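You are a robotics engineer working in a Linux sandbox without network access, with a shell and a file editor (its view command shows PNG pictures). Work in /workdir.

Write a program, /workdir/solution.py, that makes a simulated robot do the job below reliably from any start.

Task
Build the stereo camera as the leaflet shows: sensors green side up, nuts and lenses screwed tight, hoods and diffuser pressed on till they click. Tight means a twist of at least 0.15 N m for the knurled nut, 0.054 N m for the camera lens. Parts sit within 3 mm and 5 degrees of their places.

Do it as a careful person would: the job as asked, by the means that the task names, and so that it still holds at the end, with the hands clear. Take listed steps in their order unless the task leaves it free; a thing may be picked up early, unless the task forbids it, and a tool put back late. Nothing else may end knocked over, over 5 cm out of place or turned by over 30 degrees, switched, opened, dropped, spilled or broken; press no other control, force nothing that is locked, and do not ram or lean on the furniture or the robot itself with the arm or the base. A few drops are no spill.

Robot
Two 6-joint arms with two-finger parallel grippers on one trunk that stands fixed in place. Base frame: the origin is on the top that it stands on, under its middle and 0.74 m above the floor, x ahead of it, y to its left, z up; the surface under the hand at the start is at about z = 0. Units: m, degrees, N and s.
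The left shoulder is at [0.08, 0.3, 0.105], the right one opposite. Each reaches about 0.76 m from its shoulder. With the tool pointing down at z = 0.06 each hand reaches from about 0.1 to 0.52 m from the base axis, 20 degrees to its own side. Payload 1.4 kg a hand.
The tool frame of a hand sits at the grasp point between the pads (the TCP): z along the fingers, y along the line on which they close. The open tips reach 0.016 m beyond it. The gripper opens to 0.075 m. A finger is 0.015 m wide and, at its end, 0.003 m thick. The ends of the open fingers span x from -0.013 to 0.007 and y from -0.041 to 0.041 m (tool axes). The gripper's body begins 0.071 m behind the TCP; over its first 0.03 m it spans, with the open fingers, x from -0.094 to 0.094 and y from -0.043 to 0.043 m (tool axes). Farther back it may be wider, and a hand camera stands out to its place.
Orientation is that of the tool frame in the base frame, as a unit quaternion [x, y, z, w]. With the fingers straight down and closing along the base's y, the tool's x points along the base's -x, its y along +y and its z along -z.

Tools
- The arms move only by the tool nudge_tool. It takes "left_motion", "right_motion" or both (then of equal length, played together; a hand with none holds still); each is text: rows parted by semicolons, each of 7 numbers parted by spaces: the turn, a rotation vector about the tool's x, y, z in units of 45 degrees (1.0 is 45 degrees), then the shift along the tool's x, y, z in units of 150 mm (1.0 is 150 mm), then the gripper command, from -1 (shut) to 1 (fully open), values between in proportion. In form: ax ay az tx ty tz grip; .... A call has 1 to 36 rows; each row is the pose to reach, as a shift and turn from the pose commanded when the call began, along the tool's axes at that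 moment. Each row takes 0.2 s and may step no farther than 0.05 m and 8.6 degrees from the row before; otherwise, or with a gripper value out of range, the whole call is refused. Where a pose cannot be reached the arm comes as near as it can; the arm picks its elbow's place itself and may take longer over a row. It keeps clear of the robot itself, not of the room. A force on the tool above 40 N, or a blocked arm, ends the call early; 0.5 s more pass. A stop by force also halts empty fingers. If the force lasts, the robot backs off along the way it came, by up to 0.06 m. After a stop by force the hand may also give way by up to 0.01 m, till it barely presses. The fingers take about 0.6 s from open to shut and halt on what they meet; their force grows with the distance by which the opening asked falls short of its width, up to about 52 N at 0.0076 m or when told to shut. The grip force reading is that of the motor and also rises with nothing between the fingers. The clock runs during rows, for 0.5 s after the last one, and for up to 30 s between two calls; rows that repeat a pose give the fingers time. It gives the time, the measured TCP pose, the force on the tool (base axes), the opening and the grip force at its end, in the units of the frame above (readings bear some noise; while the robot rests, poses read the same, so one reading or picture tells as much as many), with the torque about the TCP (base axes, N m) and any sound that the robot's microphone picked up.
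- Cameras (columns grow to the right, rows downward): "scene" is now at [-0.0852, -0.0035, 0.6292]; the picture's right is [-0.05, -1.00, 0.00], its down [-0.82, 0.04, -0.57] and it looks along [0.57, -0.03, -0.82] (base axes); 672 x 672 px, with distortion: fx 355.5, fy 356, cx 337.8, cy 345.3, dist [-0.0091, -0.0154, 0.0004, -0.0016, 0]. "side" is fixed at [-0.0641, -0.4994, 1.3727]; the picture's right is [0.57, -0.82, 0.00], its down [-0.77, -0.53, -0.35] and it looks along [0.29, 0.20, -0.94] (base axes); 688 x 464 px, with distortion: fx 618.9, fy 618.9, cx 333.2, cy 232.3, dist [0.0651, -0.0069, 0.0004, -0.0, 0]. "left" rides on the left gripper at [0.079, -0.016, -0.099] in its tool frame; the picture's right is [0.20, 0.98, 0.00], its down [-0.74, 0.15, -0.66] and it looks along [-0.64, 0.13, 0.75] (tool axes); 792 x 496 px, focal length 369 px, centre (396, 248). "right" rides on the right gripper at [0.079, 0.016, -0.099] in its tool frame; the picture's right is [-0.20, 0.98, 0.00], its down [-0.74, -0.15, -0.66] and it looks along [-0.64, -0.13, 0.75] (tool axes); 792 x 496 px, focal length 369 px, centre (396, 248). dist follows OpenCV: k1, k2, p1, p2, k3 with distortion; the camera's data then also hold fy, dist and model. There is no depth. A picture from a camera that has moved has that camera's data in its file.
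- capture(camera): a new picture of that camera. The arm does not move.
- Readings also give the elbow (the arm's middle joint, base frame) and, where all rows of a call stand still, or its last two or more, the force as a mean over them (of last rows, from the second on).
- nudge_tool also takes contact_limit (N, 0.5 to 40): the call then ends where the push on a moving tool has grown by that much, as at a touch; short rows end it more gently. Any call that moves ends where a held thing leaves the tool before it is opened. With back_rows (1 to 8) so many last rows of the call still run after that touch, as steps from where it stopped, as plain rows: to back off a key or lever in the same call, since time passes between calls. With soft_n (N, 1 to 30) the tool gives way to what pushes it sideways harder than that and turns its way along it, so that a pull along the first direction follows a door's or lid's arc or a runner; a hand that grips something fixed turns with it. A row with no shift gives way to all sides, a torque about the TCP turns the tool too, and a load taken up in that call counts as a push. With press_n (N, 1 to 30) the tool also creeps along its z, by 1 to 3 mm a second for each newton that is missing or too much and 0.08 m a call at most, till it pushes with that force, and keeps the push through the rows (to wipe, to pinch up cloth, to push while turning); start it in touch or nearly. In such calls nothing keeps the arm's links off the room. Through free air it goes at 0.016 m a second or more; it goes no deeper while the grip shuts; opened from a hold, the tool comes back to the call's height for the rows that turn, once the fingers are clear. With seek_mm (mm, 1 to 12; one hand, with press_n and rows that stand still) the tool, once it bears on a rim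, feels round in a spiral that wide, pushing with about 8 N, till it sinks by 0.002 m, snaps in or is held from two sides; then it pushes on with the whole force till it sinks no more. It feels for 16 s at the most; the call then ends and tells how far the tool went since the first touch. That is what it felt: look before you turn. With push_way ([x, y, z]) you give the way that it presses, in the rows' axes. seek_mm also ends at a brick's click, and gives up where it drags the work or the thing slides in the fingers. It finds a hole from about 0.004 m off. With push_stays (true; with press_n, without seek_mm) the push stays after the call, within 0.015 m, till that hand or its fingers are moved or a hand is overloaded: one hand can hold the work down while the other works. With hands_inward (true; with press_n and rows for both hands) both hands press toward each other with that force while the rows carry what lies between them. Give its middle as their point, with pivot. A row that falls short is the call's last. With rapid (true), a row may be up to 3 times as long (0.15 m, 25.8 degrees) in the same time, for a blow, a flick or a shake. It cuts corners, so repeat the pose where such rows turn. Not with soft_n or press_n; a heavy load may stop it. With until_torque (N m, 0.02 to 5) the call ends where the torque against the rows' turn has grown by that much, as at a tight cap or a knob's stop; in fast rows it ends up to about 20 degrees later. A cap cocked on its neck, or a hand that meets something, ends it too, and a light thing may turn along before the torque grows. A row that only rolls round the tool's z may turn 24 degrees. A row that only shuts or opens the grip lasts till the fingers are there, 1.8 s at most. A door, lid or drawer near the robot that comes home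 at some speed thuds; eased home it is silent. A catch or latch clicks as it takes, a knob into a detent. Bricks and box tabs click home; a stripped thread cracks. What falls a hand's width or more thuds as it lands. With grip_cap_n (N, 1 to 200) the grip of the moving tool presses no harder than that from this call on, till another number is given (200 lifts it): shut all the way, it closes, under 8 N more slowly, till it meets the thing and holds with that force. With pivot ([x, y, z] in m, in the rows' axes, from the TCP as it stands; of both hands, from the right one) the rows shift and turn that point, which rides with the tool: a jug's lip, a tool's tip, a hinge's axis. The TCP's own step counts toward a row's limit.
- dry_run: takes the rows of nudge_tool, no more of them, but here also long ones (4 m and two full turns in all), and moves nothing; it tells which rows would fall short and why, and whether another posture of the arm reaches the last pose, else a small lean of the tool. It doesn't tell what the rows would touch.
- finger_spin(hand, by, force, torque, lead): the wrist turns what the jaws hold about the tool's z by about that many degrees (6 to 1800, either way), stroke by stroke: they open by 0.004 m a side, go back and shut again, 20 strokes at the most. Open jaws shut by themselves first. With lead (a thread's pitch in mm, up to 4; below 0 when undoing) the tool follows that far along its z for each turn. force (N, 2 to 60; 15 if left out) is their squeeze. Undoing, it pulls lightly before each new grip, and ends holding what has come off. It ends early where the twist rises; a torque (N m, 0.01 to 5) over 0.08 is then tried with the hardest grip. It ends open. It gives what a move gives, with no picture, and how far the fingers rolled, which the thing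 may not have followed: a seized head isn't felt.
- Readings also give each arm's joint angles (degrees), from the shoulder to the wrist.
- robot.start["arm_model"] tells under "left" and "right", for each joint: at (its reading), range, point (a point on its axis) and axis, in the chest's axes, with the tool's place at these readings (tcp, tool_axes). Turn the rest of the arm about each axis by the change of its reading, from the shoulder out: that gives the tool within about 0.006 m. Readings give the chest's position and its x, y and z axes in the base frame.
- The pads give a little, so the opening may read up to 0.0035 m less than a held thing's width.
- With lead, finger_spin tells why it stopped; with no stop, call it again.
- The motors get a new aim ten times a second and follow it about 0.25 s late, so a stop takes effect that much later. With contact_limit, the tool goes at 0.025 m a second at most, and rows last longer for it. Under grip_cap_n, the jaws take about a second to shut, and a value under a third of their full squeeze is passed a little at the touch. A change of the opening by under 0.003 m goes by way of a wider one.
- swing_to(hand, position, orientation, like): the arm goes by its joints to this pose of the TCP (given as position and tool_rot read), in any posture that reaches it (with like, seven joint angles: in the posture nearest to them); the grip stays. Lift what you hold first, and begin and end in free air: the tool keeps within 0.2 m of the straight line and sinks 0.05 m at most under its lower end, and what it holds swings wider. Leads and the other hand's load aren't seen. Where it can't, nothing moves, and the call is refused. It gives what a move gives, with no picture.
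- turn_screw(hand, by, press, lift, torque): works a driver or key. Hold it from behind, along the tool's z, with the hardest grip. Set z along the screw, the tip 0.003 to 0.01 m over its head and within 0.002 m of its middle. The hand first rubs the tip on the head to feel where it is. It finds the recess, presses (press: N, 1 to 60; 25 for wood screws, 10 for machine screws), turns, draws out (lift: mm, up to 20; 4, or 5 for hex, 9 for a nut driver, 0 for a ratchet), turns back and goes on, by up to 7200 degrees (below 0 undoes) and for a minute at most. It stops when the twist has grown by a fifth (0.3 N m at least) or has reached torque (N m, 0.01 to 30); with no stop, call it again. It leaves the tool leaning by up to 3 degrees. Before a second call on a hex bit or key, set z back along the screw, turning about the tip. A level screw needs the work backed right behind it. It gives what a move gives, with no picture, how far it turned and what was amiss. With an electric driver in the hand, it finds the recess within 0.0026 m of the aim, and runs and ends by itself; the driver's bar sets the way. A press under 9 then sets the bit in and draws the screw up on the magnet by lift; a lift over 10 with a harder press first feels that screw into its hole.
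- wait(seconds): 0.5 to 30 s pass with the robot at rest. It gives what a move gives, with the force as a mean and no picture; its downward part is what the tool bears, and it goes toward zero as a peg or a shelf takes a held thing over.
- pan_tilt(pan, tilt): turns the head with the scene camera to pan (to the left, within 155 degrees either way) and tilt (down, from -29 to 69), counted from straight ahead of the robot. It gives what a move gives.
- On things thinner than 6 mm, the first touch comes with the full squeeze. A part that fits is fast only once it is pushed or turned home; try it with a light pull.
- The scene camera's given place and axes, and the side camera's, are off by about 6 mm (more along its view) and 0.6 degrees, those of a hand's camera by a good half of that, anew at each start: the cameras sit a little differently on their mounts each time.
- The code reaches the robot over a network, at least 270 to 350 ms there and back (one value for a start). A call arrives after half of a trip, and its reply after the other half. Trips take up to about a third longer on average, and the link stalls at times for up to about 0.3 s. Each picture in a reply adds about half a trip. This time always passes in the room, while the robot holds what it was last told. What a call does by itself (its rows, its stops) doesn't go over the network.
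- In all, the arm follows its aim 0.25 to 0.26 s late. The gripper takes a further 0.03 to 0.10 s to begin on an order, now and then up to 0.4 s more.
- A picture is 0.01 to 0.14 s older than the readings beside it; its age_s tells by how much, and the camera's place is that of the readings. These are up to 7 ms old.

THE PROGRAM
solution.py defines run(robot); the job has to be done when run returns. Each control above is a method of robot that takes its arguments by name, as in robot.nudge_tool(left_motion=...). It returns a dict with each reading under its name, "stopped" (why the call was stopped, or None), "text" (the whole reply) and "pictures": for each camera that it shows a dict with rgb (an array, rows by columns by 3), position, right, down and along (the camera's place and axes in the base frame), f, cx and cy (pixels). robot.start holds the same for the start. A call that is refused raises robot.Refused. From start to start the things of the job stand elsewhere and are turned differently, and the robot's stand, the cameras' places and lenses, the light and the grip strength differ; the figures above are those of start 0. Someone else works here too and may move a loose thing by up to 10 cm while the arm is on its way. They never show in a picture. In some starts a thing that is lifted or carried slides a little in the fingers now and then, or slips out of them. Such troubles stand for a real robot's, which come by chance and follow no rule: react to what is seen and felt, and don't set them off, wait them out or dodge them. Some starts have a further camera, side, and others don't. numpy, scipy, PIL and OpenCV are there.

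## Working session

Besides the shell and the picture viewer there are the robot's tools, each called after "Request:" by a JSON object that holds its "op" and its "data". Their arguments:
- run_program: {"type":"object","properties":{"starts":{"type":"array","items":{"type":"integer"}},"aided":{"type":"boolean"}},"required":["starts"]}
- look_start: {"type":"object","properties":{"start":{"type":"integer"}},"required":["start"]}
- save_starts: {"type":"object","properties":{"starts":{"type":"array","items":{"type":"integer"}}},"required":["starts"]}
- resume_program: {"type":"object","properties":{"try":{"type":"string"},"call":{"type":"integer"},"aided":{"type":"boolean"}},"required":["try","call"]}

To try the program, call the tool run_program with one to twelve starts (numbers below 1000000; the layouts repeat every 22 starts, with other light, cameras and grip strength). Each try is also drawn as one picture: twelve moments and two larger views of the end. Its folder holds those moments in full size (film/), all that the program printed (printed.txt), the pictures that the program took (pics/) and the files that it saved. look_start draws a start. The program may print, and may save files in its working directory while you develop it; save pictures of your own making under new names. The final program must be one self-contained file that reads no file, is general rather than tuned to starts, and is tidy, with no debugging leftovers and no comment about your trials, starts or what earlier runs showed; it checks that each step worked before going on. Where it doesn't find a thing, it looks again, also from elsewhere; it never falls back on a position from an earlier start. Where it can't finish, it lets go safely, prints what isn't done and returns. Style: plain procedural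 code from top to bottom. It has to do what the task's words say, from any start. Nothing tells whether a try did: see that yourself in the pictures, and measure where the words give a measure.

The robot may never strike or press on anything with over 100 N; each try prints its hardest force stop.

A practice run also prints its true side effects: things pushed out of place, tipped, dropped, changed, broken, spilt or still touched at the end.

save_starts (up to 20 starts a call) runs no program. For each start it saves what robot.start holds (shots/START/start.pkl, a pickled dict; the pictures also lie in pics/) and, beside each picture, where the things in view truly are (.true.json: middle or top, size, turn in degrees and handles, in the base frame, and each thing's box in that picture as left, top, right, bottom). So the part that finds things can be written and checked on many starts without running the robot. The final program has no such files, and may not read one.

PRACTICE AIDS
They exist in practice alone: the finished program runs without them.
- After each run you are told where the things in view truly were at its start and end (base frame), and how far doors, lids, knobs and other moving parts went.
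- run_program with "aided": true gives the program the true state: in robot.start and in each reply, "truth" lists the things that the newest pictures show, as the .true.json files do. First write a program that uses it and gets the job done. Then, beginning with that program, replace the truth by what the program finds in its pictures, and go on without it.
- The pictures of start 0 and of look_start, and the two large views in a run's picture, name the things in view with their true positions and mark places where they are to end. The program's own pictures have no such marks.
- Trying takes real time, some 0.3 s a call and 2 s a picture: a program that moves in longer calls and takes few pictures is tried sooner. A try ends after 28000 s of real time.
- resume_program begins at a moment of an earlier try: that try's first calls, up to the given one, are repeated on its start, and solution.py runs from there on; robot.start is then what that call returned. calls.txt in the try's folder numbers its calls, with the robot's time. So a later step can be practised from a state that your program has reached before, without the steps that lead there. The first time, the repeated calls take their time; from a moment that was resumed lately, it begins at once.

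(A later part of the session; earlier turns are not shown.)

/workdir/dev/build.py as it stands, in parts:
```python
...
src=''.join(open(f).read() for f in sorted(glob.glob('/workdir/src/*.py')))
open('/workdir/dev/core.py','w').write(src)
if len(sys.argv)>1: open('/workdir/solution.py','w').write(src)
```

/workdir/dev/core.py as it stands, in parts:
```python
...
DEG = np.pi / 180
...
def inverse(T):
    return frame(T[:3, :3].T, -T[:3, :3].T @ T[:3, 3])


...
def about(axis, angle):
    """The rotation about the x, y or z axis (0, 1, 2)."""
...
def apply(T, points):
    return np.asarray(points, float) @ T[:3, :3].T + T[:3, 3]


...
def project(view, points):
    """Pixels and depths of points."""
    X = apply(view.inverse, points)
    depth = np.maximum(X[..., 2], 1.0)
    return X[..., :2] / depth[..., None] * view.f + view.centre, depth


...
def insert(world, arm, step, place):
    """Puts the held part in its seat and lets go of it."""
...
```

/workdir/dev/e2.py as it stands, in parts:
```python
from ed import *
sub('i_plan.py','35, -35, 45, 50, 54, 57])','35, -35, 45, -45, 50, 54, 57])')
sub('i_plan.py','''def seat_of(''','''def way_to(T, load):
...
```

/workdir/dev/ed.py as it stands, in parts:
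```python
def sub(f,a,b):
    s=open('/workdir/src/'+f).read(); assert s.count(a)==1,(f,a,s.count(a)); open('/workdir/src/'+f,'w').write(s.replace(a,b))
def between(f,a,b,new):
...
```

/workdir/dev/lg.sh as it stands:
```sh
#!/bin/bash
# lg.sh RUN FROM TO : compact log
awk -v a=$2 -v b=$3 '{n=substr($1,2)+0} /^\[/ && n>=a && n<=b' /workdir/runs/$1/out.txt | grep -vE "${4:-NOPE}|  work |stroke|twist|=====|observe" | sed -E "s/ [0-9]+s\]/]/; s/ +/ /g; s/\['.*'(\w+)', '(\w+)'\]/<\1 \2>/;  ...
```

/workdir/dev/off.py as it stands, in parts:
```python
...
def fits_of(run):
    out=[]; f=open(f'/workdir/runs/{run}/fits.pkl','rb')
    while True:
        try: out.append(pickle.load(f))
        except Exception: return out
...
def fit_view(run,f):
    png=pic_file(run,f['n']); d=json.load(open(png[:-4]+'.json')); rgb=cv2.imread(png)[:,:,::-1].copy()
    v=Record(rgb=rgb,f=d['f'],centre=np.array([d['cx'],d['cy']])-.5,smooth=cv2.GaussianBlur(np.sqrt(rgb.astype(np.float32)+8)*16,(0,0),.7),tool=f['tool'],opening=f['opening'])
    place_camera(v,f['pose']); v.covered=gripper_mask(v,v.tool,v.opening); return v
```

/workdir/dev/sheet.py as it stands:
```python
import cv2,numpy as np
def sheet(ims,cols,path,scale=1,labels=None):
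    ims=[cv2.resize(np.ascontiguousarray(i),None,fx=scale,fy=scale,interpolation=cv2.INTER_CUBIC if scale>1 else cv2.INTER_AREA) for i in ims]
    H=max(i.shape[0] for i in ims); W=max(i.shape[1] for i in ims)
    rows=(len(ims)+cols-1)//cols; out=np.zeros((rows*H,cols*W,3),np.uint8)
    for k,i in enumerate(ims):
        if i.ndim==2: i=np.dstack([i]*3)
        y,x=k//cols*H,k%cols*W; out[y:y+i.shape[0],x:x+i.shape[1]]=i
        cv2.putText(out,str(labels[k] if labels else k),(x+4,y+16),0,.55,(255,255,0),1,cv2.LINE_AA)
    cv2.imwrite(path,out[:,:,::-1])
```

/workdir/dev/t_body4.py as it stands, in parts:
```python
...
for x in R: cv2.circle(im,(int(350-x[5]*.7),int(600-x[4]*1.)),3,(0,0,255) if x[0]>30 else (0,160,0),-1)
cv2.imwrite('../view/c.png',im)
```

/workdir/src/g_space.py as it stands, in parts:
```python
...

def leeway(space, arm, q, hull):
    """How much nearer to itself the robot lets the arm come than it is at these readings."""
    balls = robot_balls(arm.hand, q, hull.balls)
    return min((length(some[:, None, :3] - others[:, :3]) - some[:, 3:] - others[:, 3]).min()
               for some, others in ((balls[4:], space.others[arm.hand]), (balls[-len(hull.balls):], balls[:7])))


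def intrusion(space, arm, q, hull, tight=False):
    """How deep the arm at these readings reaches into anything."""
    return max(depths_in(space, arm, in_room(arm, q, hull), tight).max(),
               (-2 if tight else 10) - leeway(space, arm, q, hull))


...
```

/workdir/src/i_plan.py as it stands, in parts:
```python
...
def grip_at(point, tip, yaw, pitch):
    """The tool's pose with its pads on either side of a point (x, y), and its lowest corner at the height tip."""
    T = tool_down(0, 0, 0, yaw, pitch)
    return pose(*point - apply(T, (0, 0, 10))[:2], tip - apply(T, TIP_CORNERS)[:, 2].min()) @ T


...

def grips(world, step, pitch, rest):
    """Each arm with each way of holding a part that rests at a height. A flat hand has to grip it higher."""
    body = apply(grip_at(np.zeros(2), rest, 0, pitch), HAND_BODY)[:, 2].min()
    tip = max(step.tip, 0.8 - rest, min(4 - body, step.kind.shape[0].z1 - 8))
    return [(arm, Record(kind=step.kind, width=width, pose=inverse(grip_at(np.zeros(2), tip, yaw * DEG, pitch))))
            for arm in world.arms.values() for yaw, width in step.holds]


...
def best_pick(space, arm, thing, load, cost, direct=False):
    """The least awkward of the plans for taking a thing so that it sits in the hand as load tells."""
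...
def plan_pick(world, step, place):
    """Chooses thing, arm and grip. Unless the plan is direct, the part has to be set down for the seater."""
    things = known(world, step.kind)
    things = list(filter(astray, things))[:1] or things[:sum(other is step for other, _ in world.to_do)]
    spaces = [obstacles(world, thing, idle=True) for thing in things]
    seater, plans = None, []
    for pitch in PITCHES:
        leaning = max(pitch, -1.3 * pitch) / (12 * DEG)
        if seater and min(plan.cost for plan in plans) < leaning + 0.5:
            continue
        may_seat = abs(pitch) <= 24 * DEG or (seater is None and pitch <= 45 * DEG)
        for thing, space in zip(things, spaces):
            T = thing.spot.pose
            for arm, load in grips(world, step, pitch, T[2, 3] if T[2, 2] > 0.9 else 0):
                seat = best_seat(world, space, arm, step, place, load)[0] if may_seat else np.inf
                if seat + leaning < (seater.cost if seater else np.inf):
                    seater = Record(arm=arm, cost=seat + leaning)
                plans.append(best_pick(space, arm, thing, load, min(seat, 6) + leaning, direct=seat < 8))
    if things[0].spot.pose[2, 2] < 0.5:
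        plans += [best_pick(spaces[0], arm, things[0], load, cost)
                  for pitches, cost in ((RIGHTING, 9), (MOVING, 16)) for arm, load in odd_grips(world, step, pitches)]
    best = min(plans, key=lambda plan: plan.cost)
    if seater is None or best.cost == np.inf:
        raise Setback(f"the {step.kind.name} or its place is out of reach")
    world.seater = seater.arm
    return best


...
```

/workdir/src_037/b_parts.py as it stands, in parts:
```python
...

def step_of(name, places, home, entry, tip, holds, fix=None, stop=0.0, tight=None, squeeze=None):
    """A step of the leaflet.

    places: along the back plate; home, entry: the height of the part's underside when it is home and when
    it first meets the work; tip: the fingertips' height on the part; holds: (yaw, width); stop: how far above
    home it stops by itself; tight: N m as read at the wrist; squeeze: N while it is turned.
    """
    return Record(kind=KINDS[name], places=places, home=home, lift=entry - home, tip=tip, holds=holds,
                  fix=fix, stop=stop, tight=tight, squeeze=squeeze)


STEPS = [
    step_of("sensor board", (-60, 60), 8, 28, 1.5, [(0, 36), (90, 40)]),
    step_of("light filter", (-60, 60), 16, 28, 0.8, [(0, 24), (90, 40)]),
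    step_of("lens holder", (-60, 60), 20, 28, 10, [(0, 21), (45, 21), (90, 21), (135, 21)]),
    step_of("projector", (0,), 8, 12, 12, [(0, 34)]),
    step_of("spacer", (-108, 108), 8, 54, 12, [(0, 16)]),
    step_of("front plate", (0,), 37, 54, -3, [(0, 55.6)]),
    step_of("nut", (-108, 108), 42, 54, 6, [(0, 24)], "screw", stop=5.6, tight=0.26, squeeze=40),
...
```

View /workdir/shots/9/pics/000_scene.png

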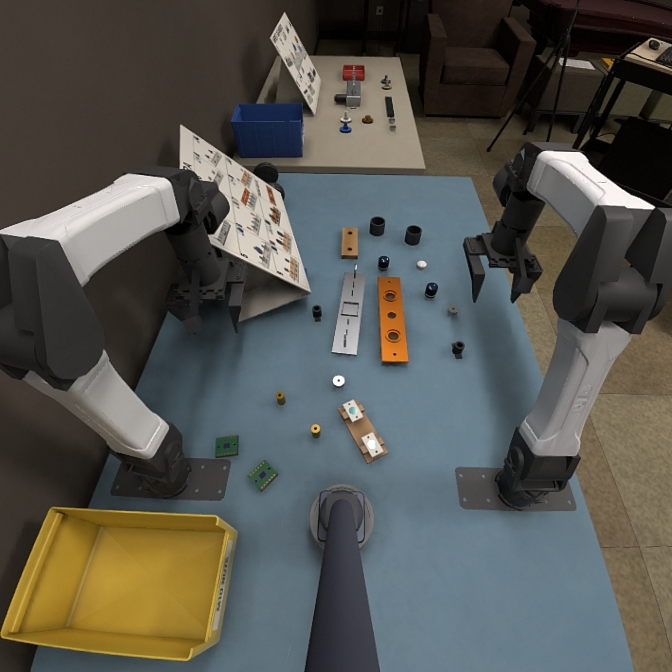

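```bash
cd /workdir; cat > /tmp/e3.py <<'E'
import sys; sys.path.insert(0,'/workdir/dev')
from ed import *
import os; os.chdir('/workdir/src')
f='b_parts.py'
sub(f,"def step_of(name, places, home, entry, tip, holds, fix=None, stop=0.0, tight=None, squeeze=None):","def step_of(name, places, home, entry, tip, holds, fix=None, stop=0.0, tight=None, squeeze=None, leeway=3.0):")
sub(f,"""tight: N m as read at the wrist; squeeze: N while it is turned.
""","""tight: N m as read at the wrist; squeeze: N while it is turned; leeway: how far off
    its middle it may be held.
""")
sub(f,"tight=tight, squeeze=squeeze)","tight=tight, squeeze=squeeze, leeway=leeway)")
sub(f,"[(0, 36), (90, 40)]),","[(0, 36), (90, 40)], leeway=9),")
sub(f,"[(0, 24), (90, 40)]),","[(0, 24), (90, 40)], leeway=7),")
sub(f,"[(0, 34)]),","[(0, 34)], leeway=8),")
sub(f,"[(0, 55.6)]),","[(0, 55.6)], leeway=12),")
f='i_plan.py'
sub(f,"def grips(world, step, pitch, rest):","def grips(world, step, pitch, rest, off=0.0):")
sub(f,"""    return [(arm, Record(kind=step.kind, width=width, pose=inverse(grip_at(np.zeros(2), tip, yaw * DEG, pitch))))
""","""    return [(arm, Record(kind=step.kind, width=width,
                         pose=inverse(grip_at(off * about(2, yaw * DEG)[:2, 0], tip, yaw * DEG, pitch))))
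""")
sub(f,"""    best = min(plans, key=lambda plan: plan.cost)
    if seater is None""","""    elif min(plan.cost for plan in plans) > 7.5:
        for pitch, off in itertools.product(np.arange(-35, 58, 3) * DEG, step.leeway * np.array([0, -1, 1])):
            plans += [best_pick(space, arm, thing, load, 6 + abs(pitch) / (24 * DEG) + 0.5 * (off != 0))
                      for thing, space in zip(things, spaces)
                      for arm, load in grips(world, step, pitch, thing.spot.pose[2, 3], off)]
    best = min(plans, key=lambda plan: plan.cost)
    if seater is None""")
sub('g_space.py','def leeway(','def self_gap(');sub('g_space.py','- leeway(','- self_gap(');sub('i_plan.py','- leeway(','- self_gap(')
E
python /tmp/e3.py; python dev/build.py; cd dev; sed -i 's/leeway(/self_gap(/' t_hard.py; (timeout 560 python t_plan.py 107 111 110 100 101 102 > /tmp/p1.txt 2>&1 &  timeout 560 python t_plan.py 103 104 105 106 108 109 27 8 > /tmp/p2.txt 2>&1; wait); cat /tmp/p1.txt /tmp/p2.txt
```

```text
Traceback (most recent call last):
  File "/workdir/dev/t_plan.py", line 18, in <module>
    if not known(w,step.kind): raise Setback('unknown')
                               ^^^^^^^^^^^^^^^^^^^^^^^^
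core.Setback: unknown

During handling of the above exception, another exception occurred:

Traceback (most recent call last):
  File "/workdir/dev/t_plan.py", line 34, in <module>
    o+=f'!!{e}@{traceback.extract_tb(e.__traceback__)[1].name} '.upper()
                ~~~~~~~~~~~~~~~~~~~~~~~~~~~~~~~~~~~~~^^^
IndexError: list index out of range
103: boar l0 boar l0 filt l0 filt l0 hold l0 hold l0 proj l0 spac l0 spac l0 plat l0 nut l0[l0/200] nut l0[l0/230] lens l0[l0/190] lens l0[l0/230] hood l0 hood l0 diff l0  11s rows 862
104: boar l0 boar l12 filt l0 filt l0 hold l0 hold l12 proj l0 spac l0 spac l0 plat l0 nut l0[l0/230] nut l18[l0/240] lens l0[l0/230] lens l0[l0/240] hood l0 hood l24 diff l0  12s rows 853
105: boar l12 boar l1>r0 filt r0 filt r0 hold r0 hold l24 proj r0 spac r0 spac r24 plat r0 nut r0[r0/210] nut r0[r0/180] lens r0[r0/210] lens r24[r0/190] hood r0 hood r0 diff r24  16s rows 1003
106: boar l0 boar l0 filt l0 filt l0 hold l0 hold l0 proj l0 spac l0 spac l0 plat l0 nut l0[l0/190] nut r12[r0/230] lens l12[l0/180] lens r12[l0/230] hood l0 hood r12 diff l0  13s rows 1085
108: boar l24 boar r24 filt r0 filt r0 hold r0 hold r0 proj r0 spac r0 spac r0 plat r0 nut r0[r0/230] nut l31>r0[r0/200] lens r0[r0/230] lens r0[r0/210] hood r0 hood r0 diff r0  14s rows 1057
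109: boar l0 boar l40>l0 filt l0 filt l0 hold l0 hold l0 proj l0 spac l0 spac l0 plat l0 nut l0[l0/230] nut l0[l0/240] lens l0[l0/230] lens l12[l0/240] hood l0 hood l18 diff r31>l0  17s rows 1081
27: boar r0 boar l0>r0 filt l0 filt r24 hold r0 hold r0 proj l18 spac l0 spac r18 plat r0 nut l0[l0/230] nut r18[r0/180] lens r0[r0/200] lens r55>r0[r0/190] hood r0 hood r12 diff r43>r0  18s rows 1251
8: boar r0 boar r24 filt l0 filt l18 hold l0 hold l12 proj l12 spac l0 spac l24 plat l12 nut l0[l0/230] nut l24[l35/120] lens r28>l0[l0/230] lens l31>l18[l24/130] hood l24 hood l49>l18 diff r12  30s rows 1122
```

```bash
cd /workdir/dev; sed -i 's/extract_tb(e.__traceback__)\[1\]/extract_tb(e.__traceback__)[:2][-1]/' t_plan.py; (timeout 560 python t_plan.py 107 111 110  > /tmp/p1.txt 2>&1 &  timeout 560 python t_plan.py 100 101 102 23 19 > /tmp/p2.txt 2>&1; wait); cat /tmp/p1.txt /tmp/p2.txt; ./lg.sh 037_start101 0 5000 'lined|load|held|plan|picked' | grep -n -A12 -B25 'did not click' | head -70 | cut -c1-140
```

```text
107: boar r0 boar r-20>r0 filt l12 filt r24 hold r0 hold r0 proj r12 spac r0 spac r18 plat r0 nut r0[r0/210] nut r24[r0/180] lens r0[r0/200] lens !!UNKNOWN@<MODULE>  hood r0 hood r0 diff r18  13s rows 891
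111: boar l0 boar l-18 filt l0 filt l0 hold l0 hold l0 proj l0 spac l0 spac l18 plat l0 nut l0[l0/220] nut l0[l0/180] lens l0[l0/210] lens l0[l0/190] hood l0 hood l24 diff l0  11s rows 811
110: boar l0 boar r0 filt l0 filt l18 hold l0 hold r0 proj l0 spac l0 spac r0 plat r0 nut r0[r0/210] nut r24[r0/180] lens r12[r0/210] lens r24[r0/190] hood r0 hood r49>r0 diff r0  16s rows 1108
100: boar l0 boar l24 filt l0 filt r0 hold r0 hold r12 proj r0 spac r0 spac r24 plat r0 nut l0[l0/230] nut r52>r0[r0/180] lens r0[r0/200] lens r18[r0/190] hood r0 hood r24 diff r0  16s rows 1046
101: boar l0 boar l12 filt l0 filt l0 hold l0 hold l0 proj l0 spac l12 spac r13>l0 plat l0 nut l12[l0/230] nut l24[l0/230] lens l12[l0/230] lens l18[l0/230] hood r18 hood r0>l0 diff l0  23s rows 1072
102: boar l0 boar l0 filt l0 filt l18 hold l0 hold l0 proj r0 spac l0 spac l40>l0 plat l0 nut l0[l0/240] nut l24[l0/230] lens l0[l0/230] lens l0[l0/230] hood l0 hood l0 diff l0  15s rows 988
23: boar l0 boar l-18 filt l0 filt l0 hold l0 hold l0 proj l12 spac l0 spac l18 plat l0 nut l0[l0/220] nut l0[l0/180] lens l0[l0/210] lens l0[l0/190] hood l0 hood l18 diff l0  11s rows 825
19: boar r0 boar r-26>r0 filt l12 filt r24 hold r0 hold r0 proj r12 spac r0 spac r18 plat r0 nut r0[r0/210] nut r24[r0/180] lens r12[r0/200] lens r0[r0/180] hood r0 hood r0 diff r24  14s rows 993
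128-[772] seen z 1.61 su 0.82
129-[778] seen z 0.36 su 0.85
130-[784] seen z 0.26 su 0.86
131-[787] !! nudge_tool stopped in row 10 (left hand): the torque grew by the amount asked; the commanded pose is now the measured one {}
132-[794] seen z -0.69 su 0.88
133-[815] DROP mode 0
134-[817] SETBACK the part left the fingers <travel play>
135-[822] stray hood (348.8 -42 21.4) tilt 90 0.96 T(363 -50 22)y-117t90
136-[825] holds True 0.99 (347.1 -41.8 22.7) tilt 90
137-[828] holds True 0.99 (348.3 -41.8 22.3) tilt 90
138-[839] set down
139-[841] MOVED lens hood (189 5 41) tilt 90 from (363 -50 22)
140-[848] MOVED lens hood (186 7 22) tilt 90 from (189 5 41)
141-[852] holds True 0.97 (176.4 -8.9 22.1) tilt 89
142-[864] set down
143-[866] MOVED lens hood (177 -11 43) tilt 173 from (189 5 41)
144-[873] MOVED lens hood (177 -11 18) tilt 180 from (186 7 22)
145-[887] MOVED lens hood (371 75 107) tilt 180 from (363 -50 22)
146-[896] lower 21 (0.8 -0.2 21.9 0.1 0 -0.1) aim (0 0)
147-[897] lower -4 (0.1 0.2 -0 0.3 0.2 0) aim (0.8 -0)
148-[898] lower -8 (0.1 0.3 -0.2 0.3 0.2 0) aim (0.8 -0)
149-[899] lower -12 (0 0.2 -0.2 0.6 0.4 0) aim (0.8 -0)
150-[900] lower -17 (-0.2 0.1 -0.3 0.8 0.6 0.1) aim (0.8 -0)
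151-[901] lower -24 (-0.5 -0.2 -0.4 1.1 1.1 0.1) aim (0.8 -0)
152-[902] lower -1 (-0.6 -0.3 5.6 1 0.8 0.1) aim (0.8 -0)
153:[902] SETBACK the hood did not click <insert press_home>
154-[902] set down
155-[905] MOVED lens hood (198 -10 40) tilt 180 from (189 5 41)
156-[912] MOVED lens hood (198 -13 18) tilt 180 from (177 -11 18)
157-[918] round diff87@287,-56 plat94:3 hood89@459,-183 diff48@586,-44 hood100@200,-13
158-[940] lower 21 (-1 0.3 20.1 0.2 0.3 -0.3) aim (0 0)
159-[941] lower -4 (-1.7 0 0.3 -0.2 0.2 -0.3) aim (-1.2 0.3)
160-[942] lower -8 (-1.6 0.3 0.4 -0.5 0 -0.1) aim (-1.2 0.3)
161-[943] lower -12 (-1.3 0.4 0.3 -0.8 -0.2 -0.1) aim (-1.2 0.3)
162-[944] lower -17 (-1.8 0.2 0.1 -0.8 -0.3 -0.2) aim (-1.2 0.3)
163-[945] lower -24 (-2 0.1 -0 -1.3 -0.4 -0.2) aim (-1.2 0.3)
164-[946] lower -1 (-2 -0.3 0.9 -0.4 0.2 -0.1) aim (-1.2 0.3)
165:[946] SETBACK the hood did not click <insert press_home>
166-[946] set down
167-[962] round diff87@287,-56 plat94:3 hood89@459,-183 diff48@586,-44 hood100@200,-12
168-[990] lower 21 (-0.2 0.4 21.4 0.1 0.1 -0.1) aim (0 0)
169-[991] lower -4 (-0.5 -0.7 0.2 -0.2 0 -0.1) aim (-0.3 0.4)
170-[992] lower -8 (-0.8 -0.6 0.2 -0.5 0.1 -0.1) aim (-0.3 0.4)
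171-[993] lower -12 (-1.8 -0.2 -0 -0.9 0.3 -0.2) aim (-0.3 0.4)
172-[994] lower -17 (-1.2 -0.6 -0 -1 0.3 -0.1) aim (-0.3 0.4)
173-[995] lower -24 (-1.8 -0.5 -0.2 -1.6 0.5 -0.2) aim (-0.3 0.4)
174-[996] lower -1 (-1.2 0.2 2.8 -0.8 0.5 -0.1) aim (-0.3 0.4)
175:[996] SETBACK the hood did not click <insert press_home>
176-[996] set down
177-[1012] round diff87@287,-56 plat94:3 hood89@459,-183 diff48@586,-44 hood100@201,-12
178-[1038] lower 21 (-0.3 -0.4 21.2 -0.2 0.1 0.1) aim (0 0)
179-[1039] lower -4 (0.3 0.2 0.5 0.2 -0.2 0.1) aim (-0.2 -0.1)
180-[1040] lower -8 (-0.7 0.7 0.2 0.6 -0.3 0.1) aim (-0.2 -0.1)
181-[1041] lower -12 (0.2 0.3 0.3 0.7 -0.5 0) aim (-0.2 -0.1)
182-[1042] lower -17 (-0.6 0.1 0.2 1.1 -0.5 0) aim (-0.2 -0.1)
183-[1043] lower -24 (-1.1 0.5 -0.1 1.5 -0.5 0.1) aim (-0.2 -0.1)
184-[1044] lower -1 (-1.2 0.3 0.6 0.5 0.3 0.1) aim (-0.2 -0.1)
185:[1044] SETBACK the hood did not click <insert press_home>
186-[1044] set down
187-[1060] round diff87@287,-56 plat94:3 hood89@459,-183 diff48@586,-44 hood100@200,-11
188-[1088] lower 21 (-0.8 -0.7 22.5 -0 0 0) aim (0 0)
189-[1089] lower -4 (-0.8 -0.2 0.4 0.1 -0.3 0.1) aim (-0.7 -0.6)
190-[1090] lower -8 (-0.8 -0.7 0.3 -0 -0.5 0.1) aim (-0.7 -0.6)
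191-[1091] lower -12 (-0.8 -0.4 0.1 0 -0.6 0.1) aim (-0.7 -0.6)
192-[1092] lower -17 (-0.8 -1.2 -0.1 0.1 -1.4 0) aim (-0.7 -0.6)
193-[1093] lower -24 (-0.5 -0.9 -0.5 0 -1.5 0) aim (-0.7 -0.6)
194-[1094] lower -1 (-0.7 -0.8 0.4 -0 -0.5 0) aim (-0.7 -0.6)
195:[1094] SETBACK the hood did not click <insert press_home>
196-[1094] set down
197-[1110] round diff87@287,-56 plat94:3 hood89@459,-183 diff48@586,-44 hood100@199,-11
```

```bash
cd /workdir/dev; cat > t_hood.py <<'E'
from off import *
ims=[]
for run in ('037_start101','037_start106','037_start104'):
    F=[f for f in fits_of(run) if len(f['shape'])==2 and abs(f['shape'][0].a-21.45)<.1 and f['su']>.8]
    best={}
    for f in F:
        if f['su']>best.get(f['n'],{'su':0})['su']: best[f['n']]=f
    for n,f in list(best.items())[:{'037_start101':14}.get(run,5)]:
        v=fit_view(run,f); c,d=project(v,apply(f['T'],(0,0,18))); h=int(34*v.f/d); x,y=c.astype(int)
        im=np.pad(v.rgb,((300,300),(300,300),(0,0)))[y+300-h:y+300+h,x+300-h:x+300+h]; im=cv2.resize(im,(260,260),interpolation=cv2.INTER_CUBIC)
        im=np.uint8(np.clip((im/110.)**.7*255,0,255)); cv2.putText(im,f'{run[-3:]} {n} {f["caller"][:7]}',(3,14),0,.5,(255,255,0),1); ims.append(im)
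sheet(ims,6,'../view/c.png',1)
E
python t_hood.py
```

```text
(no output)
```

View /workdir/view/c.png

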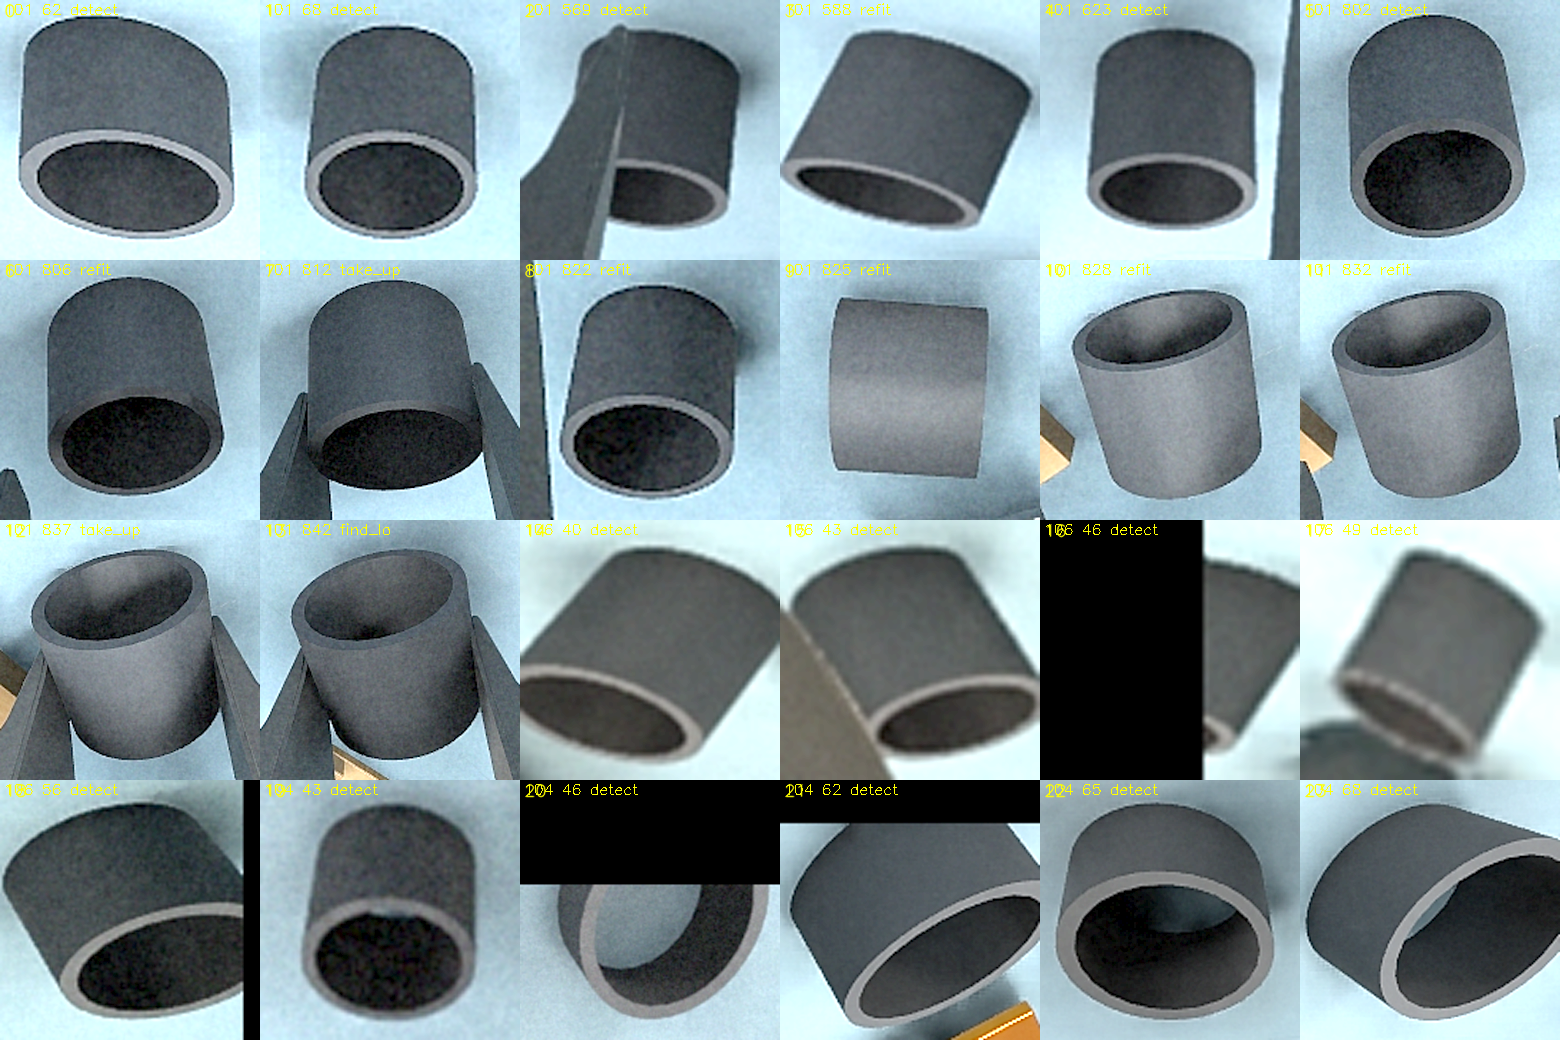

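```bash
cd /workdir/dev; ./lg.sh 037_start106 1030 1250 'lined|load|round' 130 | head -48; echo; ./lg.sh 037_start104 785 830 'lined|round' 130 | head -14; echo; ./lg.sh 037_start109 545 575 'lined|round' 130 | head -20
```

```text
[1031] felt (-5.3 -1.2 36.2 -1.2 -1.4 -0.8)
[1031] SETBACK the hood stuck on its way in <insert slide_home>
[1034] MOVED lens hood (281 195 25) tilt 21 from (334 171 109)
[1040] search hood
[1065] stray hood None T(281 195 25)y88t21
[1068] stray hood None T(281 195 25)y88t21
[1071] stray hood None T(281 195 25)y88t21
[1074] stray hood None T(281 195 25)y88t21
[1079] stray hood None T(281 195 25)y88t21
[1082] stray hood (273.3 195.4 7.7) tilt 22 0.89 T(281 195 25)y88t21
[1082] plan left pitch -12 q6 -111 w42.8 cost 7.3 True (280.5 193.4 35.4) trust 0.89
[1087] holds True 0.97 (273.2 198.7 9) tilt 23
[1087] plan left pitch -12 q6 -113 w42.8 cost 6.6 True (281.3 196.7 36.4) trust 0.89
[1101] MOVED lens hood (281 195 87) tilt 21 from (281 195 25)
[1101] picked open 42 su 0.60 (0 0.1 -0.4 -0.1 -0.1 -0)
[1103] MOVED lens hood (332 55 107) tilt 1 from (334 171 109)
[1107] DROP mode 2
[1108] !! nudge_tool (test) the held thing left the tool {}
[1109] SETBACK the part left the fingers <follow play>
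[1113] stray hood None T(334 54 61)y90t0
[1116] stray hood None T(334 54 61)y90t0
[1119] stray hood None T(334 54 61)y90t0
[1122] stray hood None T(334 54 61)y90t0
[1125] MOVED lens hood (334 54 61) tilt 0 from (332 55 107)
[1128] stray hood None T(334 54 61)y90t0
[1131] stray hood None T(334 54 61)y90t0
[1134] stray hood None T(334 54 61)y90t0
[1142] search hood
[1167] stray hood None T(334 54 61)y90t0
[1170] stray hood None T(334 54 61)y90t0
[1173] stray hood (328 243.6 41.8) tilt 145 0.59 T(334 54 61)y90t0
[1173] plan left pitch 35 q6 -93 w42.8 cost 17.5 False (327.3 259.7 35.2) trust 0.59
[1176] stray hood None T(334 54 61)y90t0
[1176] search hood
[1203] stray hood None T(334 54 61)y90t0
[1206] stray hood None T(334 54 61)y90t0
[1209] stray hood (342.4 249.1 36.2) tilt 89 0.57 T(334 54 61)y90t0
[1209] SETBACK the hood or its place is out of reach <approach plan_pick>
[1217] SETBACK the hood or its place is out of reach <approach plan_pick>
[1223] SETBACK the hood or its place is out of reach <approach plan_pick>
[1229] SETBACK the hood or its place is out of reach <approach plan_pick>
[1235] SETBACK the hood or its place is out of reach <approach plan_pick>
[1241] SETBACK the hood or its place is out of reach <approach plan_pick>
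[1247] SETBACK the hood or its place is out of reach <approach plan_pick>

[787] seen z 0.46 su 0.79
[793] seen z 0.20 su 0.80
[797] !! nudge_tool stopped in row 29 (left hand): the torque grew by the amount asked; the commanded pose is now the measured one
[804] seen z -0.12 su 0.79
[804] plan left pitch 0 q6 -99 w28 cost 1.2 True (424 58.9 32.5) trust 0.82
[806] MOVED camera lens (310 216 54) tilt 0 from (308 214 82)
[809] plan left pitch 0 q6 -99 w28 cost 0.8 True (423.9 58.9 32.5) trust 0.82
[820] picked open 25.8 su 0.90 (1.4 0 -1.9 -0.1 0.6 -0.1)
[822] MOVED camera lens (318 335 82) tilt 2 from (308 214 82)

[545] picked open 55.5 su 0.91 (-0.9 0 -1.1 -0 0.1 -0.1)
[547] MOVED orange front plate (295 257 76) tilt 0 from (245 231 19)
[550] MOVED orange front plate (342 255 65) tilt 1 from (295 257 76)
[555] lower 9 (1.2 -0.6 7.7 -0.3 -0.3 0.1) aim (0 0)
[556] lower -6 (1.3 0.8 2.7 0.3 0 -0.3) aim (1.3 -0.5)
[557] lower 8.7 (-0.3 -1.7 3.7 -0.1 0.2 -0.1) aim (-0.7 -2.8)
[558] lower -6 (0.8 -0.7 -0.8 0.3 -0.1 -0.1) aim (-0.7 -2.8)
[559] held True (0.8 0.8 0.9) along -1.3 across 0.7
[562] seen z 0.80 su 0.86
[562] plan left pitch 0 q6 -78 w24 cost 0.4 True (455.8 257 21.5) trust 0.88
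[564] MOVED orange front plate (345 257 42) tilt 0 from (342 255 65)
[565] plan left pitch 0 q6 -78 w24 cost 0.3 True (456 257.2 21.5) trust 0.88
[568] MOVED knurled nut (513 311 8) tilt 1 from (454 257 8)
[569] MOVED knurled nut (524 320 8) tilt 0 from (513 311 8)
[569] SETBACK the nut is not clear from close by <build_in pick>
```

```bash
cd /workdir/dev; ./lg.sh 037_start106 985 1040 'round' 130 | head -48; grep -h SETBACK ../runs/037_start104/out.txt | cut -c1-110 | grep -v 'left the'; grep -E '^\[(99|100|101|102)[0-9] ' ../runs/037_start106/out.txt | grep -E 'work|=====' | head
```

```text
[986] lower 21 (-2.6 -0.3 38.7 -0.8 -0.5 -0.1) aim (0 0)
[992] lower 21 (-3 -1.1 38.5 -0.6 -0.5 -0) aim (-0.7 -1.2)
[998] lower 21 (-2.9 -0.7 38.6 -0.7 -0.5 -0.1) aim (0 -1.2)
[1000] !! nudge_tool None {'heard': 'snap'}
[1001] lower 21 (-2.3 -0.8 35.7 -0.4 -0.1 -0) aim (0.7 -1.4)
[1002] lower -4 (-3.7 -0.7 34.5 -1.6 -1.7 -0.1) aim (0.1 -1)
[1004] lower -4 (-3.7 -0.2 34.5 -1.9 -1.8 -0.1) aim (-1.5 1.6)
[1006] lower -4 (-2.6 -4.9 34.2 -2.1 -1.8 -0.2) aim (-0.5 -3.9)
[1008] lower -4 (-0.4 -1.6 34.6 -2 -1.6 0) aim (2.5 0.8)
[1010] lower -4 (-4.8 -2.5 34.4 -2.1 -2 -0.1) aim (-2.9 -0.6)
[1012] lower -4 (0.4 -6.2 34.6 -2.5 -2 -0.2) aim (2 -3.3)
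[1014] lower -4 (-2.6 -0.5 34.6 -2.1 -1.8 -0.1) aim (0.2 2)
[1016] felt (-3.7 0.9 36.6 -0.8 0.7 -0.6)
[1017] lower -4 (-5.5 0.6 34.6 -2.3 -1.8 -0.2) aim (-4.2 1.1)
[1019] lower -4 (-3.3 -0.9 34.6 -2.1 -1.6 -0.1) aim (-1.2 1.1)
[1021] lower -4 (-7.5 1.6 34.3 -2.2 -1.9 -0.2) aim (-6.4 3.1)
[1023] lower -4 (-4.7 -2.6 34.4 -1.9 -2 -0.1) aim (-3.9 -1.9)
[1025] lower -4 (-4.4 1.3 34.4 -1.9 -1.8 -0.1) aim (-2.3 3.4)
[1027] lower -4 (-8.2 -0.2 34.2 -2.1 -1.8 -0.1) aim (-7.1 0.6)
[1029] lower -4 (-3.1 -2.6 34.6 -2.3 -1.8 -0.1) aim (-1.7 -0.6)
[1031] felt (-5.3 -1.2 36.2 -1.2 -1.4 -0.8)
[1031] SETBACK the hood stuck on its way in <insert slide_home>
[1034] MOVED lens hood (281 195 25) tilt 21 from (334 171 109)
[1040] search hood
[833 1326s] SETBACK the work is not where it was ['run', 'build_in', 'insert', 'in_seat', 'find_work']
```

```bash
cd /workdir; for f in runs/0{26,27,28,30,31,32,33,37}_start*/out.txt; do awk -v f=$(basename $(dirname $f)) '/=====/{s=$4$5; sub(/[-0-9]+$/,"",s)} /DROP/{d=1} /picked/{d=0; p=substr($1,2)+0} /SETBACK the part left/{ if(!d) print f,s,substr($1,2)-p,$(NF-3),$(NF-2),$(NF-1)} /  load/{ split($0,a,"[()]"); split(a[2],b," "); m=0; for(i=1;i<=6;i++) if(b[i]^2>m) m=b[i]^2; if(m>9) print f,s,"slide",a[2]}' $f; done | tr -d "'[],"; ls -d runs/0{26,27,28,30,31,32,33,37}_start* | wc -l; grep -c picked runs/0{26,27,28,30,31,32,33,37}_start*/out.txt | awk -F: '{s+=$2} END{print s}'
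```

```text
028_start22 sensorboard slide -0.3 -0.1 -4.2 0.2 -0.7 -0.3
028_start22 sensorboard 8 line_up go_over travel
032_start22 sensorboard 3 line_up go_over travel
032_start22 spacer slide -4.6 -0.4 3.8 0.3 2.8 0.0
032_start22 spacer slide 4.3 0.6 -2.8 0.1 -3.2 -0.0
032_start22 nut 3 line_up go_over travel
032_start22 lens slide -0.5 -0.2 -10.1 -0.3 0.8 0.0
032_start23 lightfilter 3 line_up go_over travel
032_start34 lensholder 3 line_up go_over travel
037_start104 spacer slide -5.7 -0.1 -2.2 -0.6 7.0 -0.0
037_start105 lensholder slide -0.2 0.1 -0.1 -0.0 0.4 4.6
037_start105 nut 3 line_up go_over travel
037_start106 projector slide 0.5 0.1 -11.9 0.4 -1.9 -0.2
037_start110 sensorboard 3 line_up go_over travel
44
255
```

```bash
cd /workdir; for r in 028_start22 032_start22 032_start23 032_start34 037_start105 037_start110; do echo "== $r"; awk '/DROP/{d=1} /picked/{d=0; pk=$0} /plan /{pl=$0} /!! nudge.*left the tool/{ if(!d) {print pl; print pk; print; n=4}} /MOVED|stray/{if(n>2){print; n--}}' runs/$r/out.txt | sed -E 's/ +/ /g' | cut -c1-125; done
```

```text
== 028_start22
[88 191s] plan left pitch 0 q6 -10 w36 cost 0.1 True (330.3 178.1 17.0) trust 0.79
[102 209s] picked open 35.3 su 0.97 (0.4 0.1 0.1 0.3 -0.4 0.0)
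[109 218s] !! nudge_tool stopped in row 4 (left hand): the held thing left the tool; the commanded pose is now the measured o
== 032_start22
[112 222s] plan right pitch 0 q6 49 w36 cost 0.3 True (194.8 -146.1 17.0) trust 0.81
[123 236s] picked open 35.3 su 0.96 (-0.6 0.0 -1.9 0.2 -0.3 -0.1)
[125 241s] !! nudge_tool stopped in row 15 (right hand): the held thing left the tool; the commanded pose is now the measured
[701 1269s] plan right pitch 24 q6 24 w24 cost 2.2 True (564.4 -76.6 22.4) trust 0.91
[714 1285s] picked open 22.6 su 0.96 (-0.4 -0.0 1.5 -0.6 0.3 0.1)
[716 1289s] !! nudge_tool stopped in row 11 (right hand): the held thing left the tool; the commanded pose is now the measure
== 032_start23
== 032_start34
[344 597s] plan right pitch 0 q6 -98 w21 cost 0.5 True (75.7 125.1 25.5) trust 0.91
[356 611s] picked open 19.8 su 0.85 (-0.4 0.8 0.3 -0.1 -0.3 -0.4)
[358 615s] !! nudge_tool stopped in row 17 (right hand): the held thing left the tool; the commanded pose is now the measured
== 037_start105
[713 1227s] plan right pitch 0 q6 -57 w24 cost 0.5 True (257.6 -218.1 21.5) trust 0.86
[726 1243s] picked open 22.4 su 0.88 (-0.2 0.0 0.2 -0.2 1.0 0.2)
[728 1248s] !! nudge_tool stopped in row 15 (right hand): the held thing left the tool; the commanded pose is now the measure
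[734 1254s] stray nut (192.3 -157.4 0.0) tilt 0 0.99 T(408.0 24.0 8.0)y86t0 T(190.0 -159.0 8.0)y143t0
[753 1282s] MOVED knurled nut (281.0 -8.0 76.0) tilt 1 from (408.0 24.0 8.0)
== 037_start110
[113 225s] plan right pitch 0 q6 49 w36 cost 0.3 True (196.3 -141.3 17.0) trust 0.78
[127 243s] picked open 35.5 su 0.89 (1.3 0.0 0.1 0.0 -1.0 -0.0)
[129 248s] !! nudge_tool stopped in row 18 (right hand): the held thing left the tool; the commanded pose is now the measured
[135 254s] stray sensor board (260.2 -216.5 0.6) tilt 0 0.70 T(255.0 -225.0 4.0)y33t0 T(311.0 -19.0 12.0)y132t0
[154 284s] MOVED sensor board (391.0 -109.0 65.0) tilt 0 from (314.0 -18.0 47.0)
```

```bash
cd /workdir/dev; ./lg.sh 037_start108 410 520 'round|lined|load|dry' 125 | head -22; echo; ./lg.sh 037_start109 712 800 'round|lined|load|dry' 125 | head -22; echo; ./lg.sh 037_start110 680 760 'round|lined|load|dry' 125 | head -26
```

```text
[411] lower 38 (0.2 -0.2 38.8 -0 -0.2 -0) aim (0 0)
[412] MOVED brass spacer (320 -117 23) tilt 0 from (322 -118 85)
[412] lower -6 (-0.2 -0.6 0.6 0.2 -0.4 -0.3) aim (0.3 -0)
[413] held True (0.9 -0.5 0.3) along -0.5 across 0.9
[416] seen z 0.41 su 0.97
[416] plan right pitch 0 q6 -62 w16 cost 1.6 True (456.7 -134 27.5) trust 0.86
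[419] plan right pitch 0 q6 -61 w16 cost 0.9 True (456.7 -134.2 27.5) trust 0.86
[430] picked open 14.6 su 1.00 (-0.6 0.1 -1.3 -0 0 -0.2)
[431] DROP mode 1
[432] MOVED brass spacer (354 -317 15) tilt 90 from (440 -171 15)
[432] !! nudge_tool (test) the held thing left the tool {}
[433] SETBACK the part left the fingers <travel play>
[437] stray spacer (343.1 -332.6 15.5) tilt 85 0.70 T(354 -317 15)y137t90 T(320 -117 23)y96t0
[440] holds True 0.98 (344.5 -334.4 16.4) tilt 91
[440] SETBACK the spacer or its place is out of reach <approach plan_pick>
[448] SETBACK the spacer or its place is out of reach <approach plan_pick>
[454] SETBACK the spacer or its place is out of reach <approach plan_pick>
[460] SETBACK the spacer or its place is out of reach <approach plan_pick>
[466] SETBACK the spacer or its place is out of reach <approach plan_pick>
[472] SETBACK the spacer or its place is out of reach <approach plan_pick>
[478] SETBACK the spacer or its place is out of reach <approach plan_pick>
[484] too many setbacks

[716] seen z 0.13 su 0.83
[716] plan left pitch 12 q6 -7 w28 cost 2 True (219.1 -171.8 33.2) trust 0.74
[718] MOVED camera lens (343 196 54) tilt 0 from (342 193 86)
[721] plan left pitch 12 q6 -7 w28 cost 1.4 True (219 -171.8 33.2) trust 0.82
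[735] picked open 25.8 su 0.99 (-0 -0.1 0.2 -0.2 0.6 -0)
[736] DROP mode 1
[737] MOVED camera lens (349 322 57) tilt 25 from (343 196 54)
[737] !! nudge_tool (test) the held thing left the tool {}
[738] SETBACK the part left the fingers <travel play>
[742] stray lens None T(349 322 57)y-42t25 T(343 196 54)y-97t0
[745] stray lens None T(349 322 57)y-42t25 T(343 196 54)y-97t0
[748] stray lens None T(349 322 57)y-42t25 T(343 196 54)y-97t0
[751] stray lens None T(349 322 57)y-42t25 T(343 196 54)y-97t0
[753] SETBACK there is no place to look from <look_near look_at>
[753] SETBACK there is no place to look from <look_near look_at>
[753] SETBACK there is no place to look from <look_near look_at>
[759] search lens
[785] stray lens None T(349 322 57)y-42t25 T(343 196 54)y-97t0
[788] stray lens None T(349 322 57)y-42t25 T(343 196 54)y-97t0
[791] stray lens None T(349 322 57)y-42t25 T(343 196 54)y-97t0
[794] stray lens None T(349 322 57)y-42t25 T(343 196 54)y-97t0
[799] stray lens None T(349 322 57)y-42t25 T(343 196 54)y-97t0

[680] held True (-1 -1.5 1.1) along -2 across 0.5
[683] plan right pitch 12 q6 -10 w28 cost 1.6 True (537.4 -167.7 33.2) trust 0.80
[684] MOVED knurled nut (424 -143 54) tilt 0 from (424 -144 72)
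[687] plan right pitch 12 q6 -10 w28 cost 1.1 True (537.6 -167.9 33.2) trust 0.83
[701] picked open 26 su 0.99 (0.1 0 1.7 0.2 0.3 -0.1)
[703] MOVED camera lens (313 -20 82) tilt 0 from (534 -180 17)
[707] DROP mode 2
[708] !! nudge_tool (test) the held thing left the tool {}
[709] SETBACK the part left the fingers <follow play>
[714] stray lens None T(591 -467 17)y-57t0 T(311 -19 57)y-172t0
[717] stray lens None T(591 -467 17)y-57t0 T(311 -19 57)y-172t0
[720] stray lens None T(591 -467 17)y-57t0 T(311 -19 57)y-172t0
[723] stray lens None T(591 -467 17)y-57t0 T(311 -19 57)y-172t0
[726] MOVED camera lens (311 -19 57) tilt 0 from (313 -20 82)
[729] stray lens None T(591 -467 17)y-57t0 T(311 -19 57)y-172t0
[732] stray lens None T(591 -467 17)y-57t0 T(311 -19 57)y-172t0
[735] stray lens None T(591 -467 17)y-57t0 T(311 -19 57)y-172t0
[743] plan right pitch 24 q6 6 w28 cost 2.8 True (598.9 -453.8 33.4) trust 0.74
[746] plan right pitch 24 q6 6 w28 cost 2.4 True (599.2 -453.5 33.4) trust 0.79
[758] picked open 25.9 su 0.96 (-1.4 0.4 -2.2 0.8 0.3 -0)
[760] MOVED camera lens (334 -21 78) tilt 1 from (313 -20 82)
```

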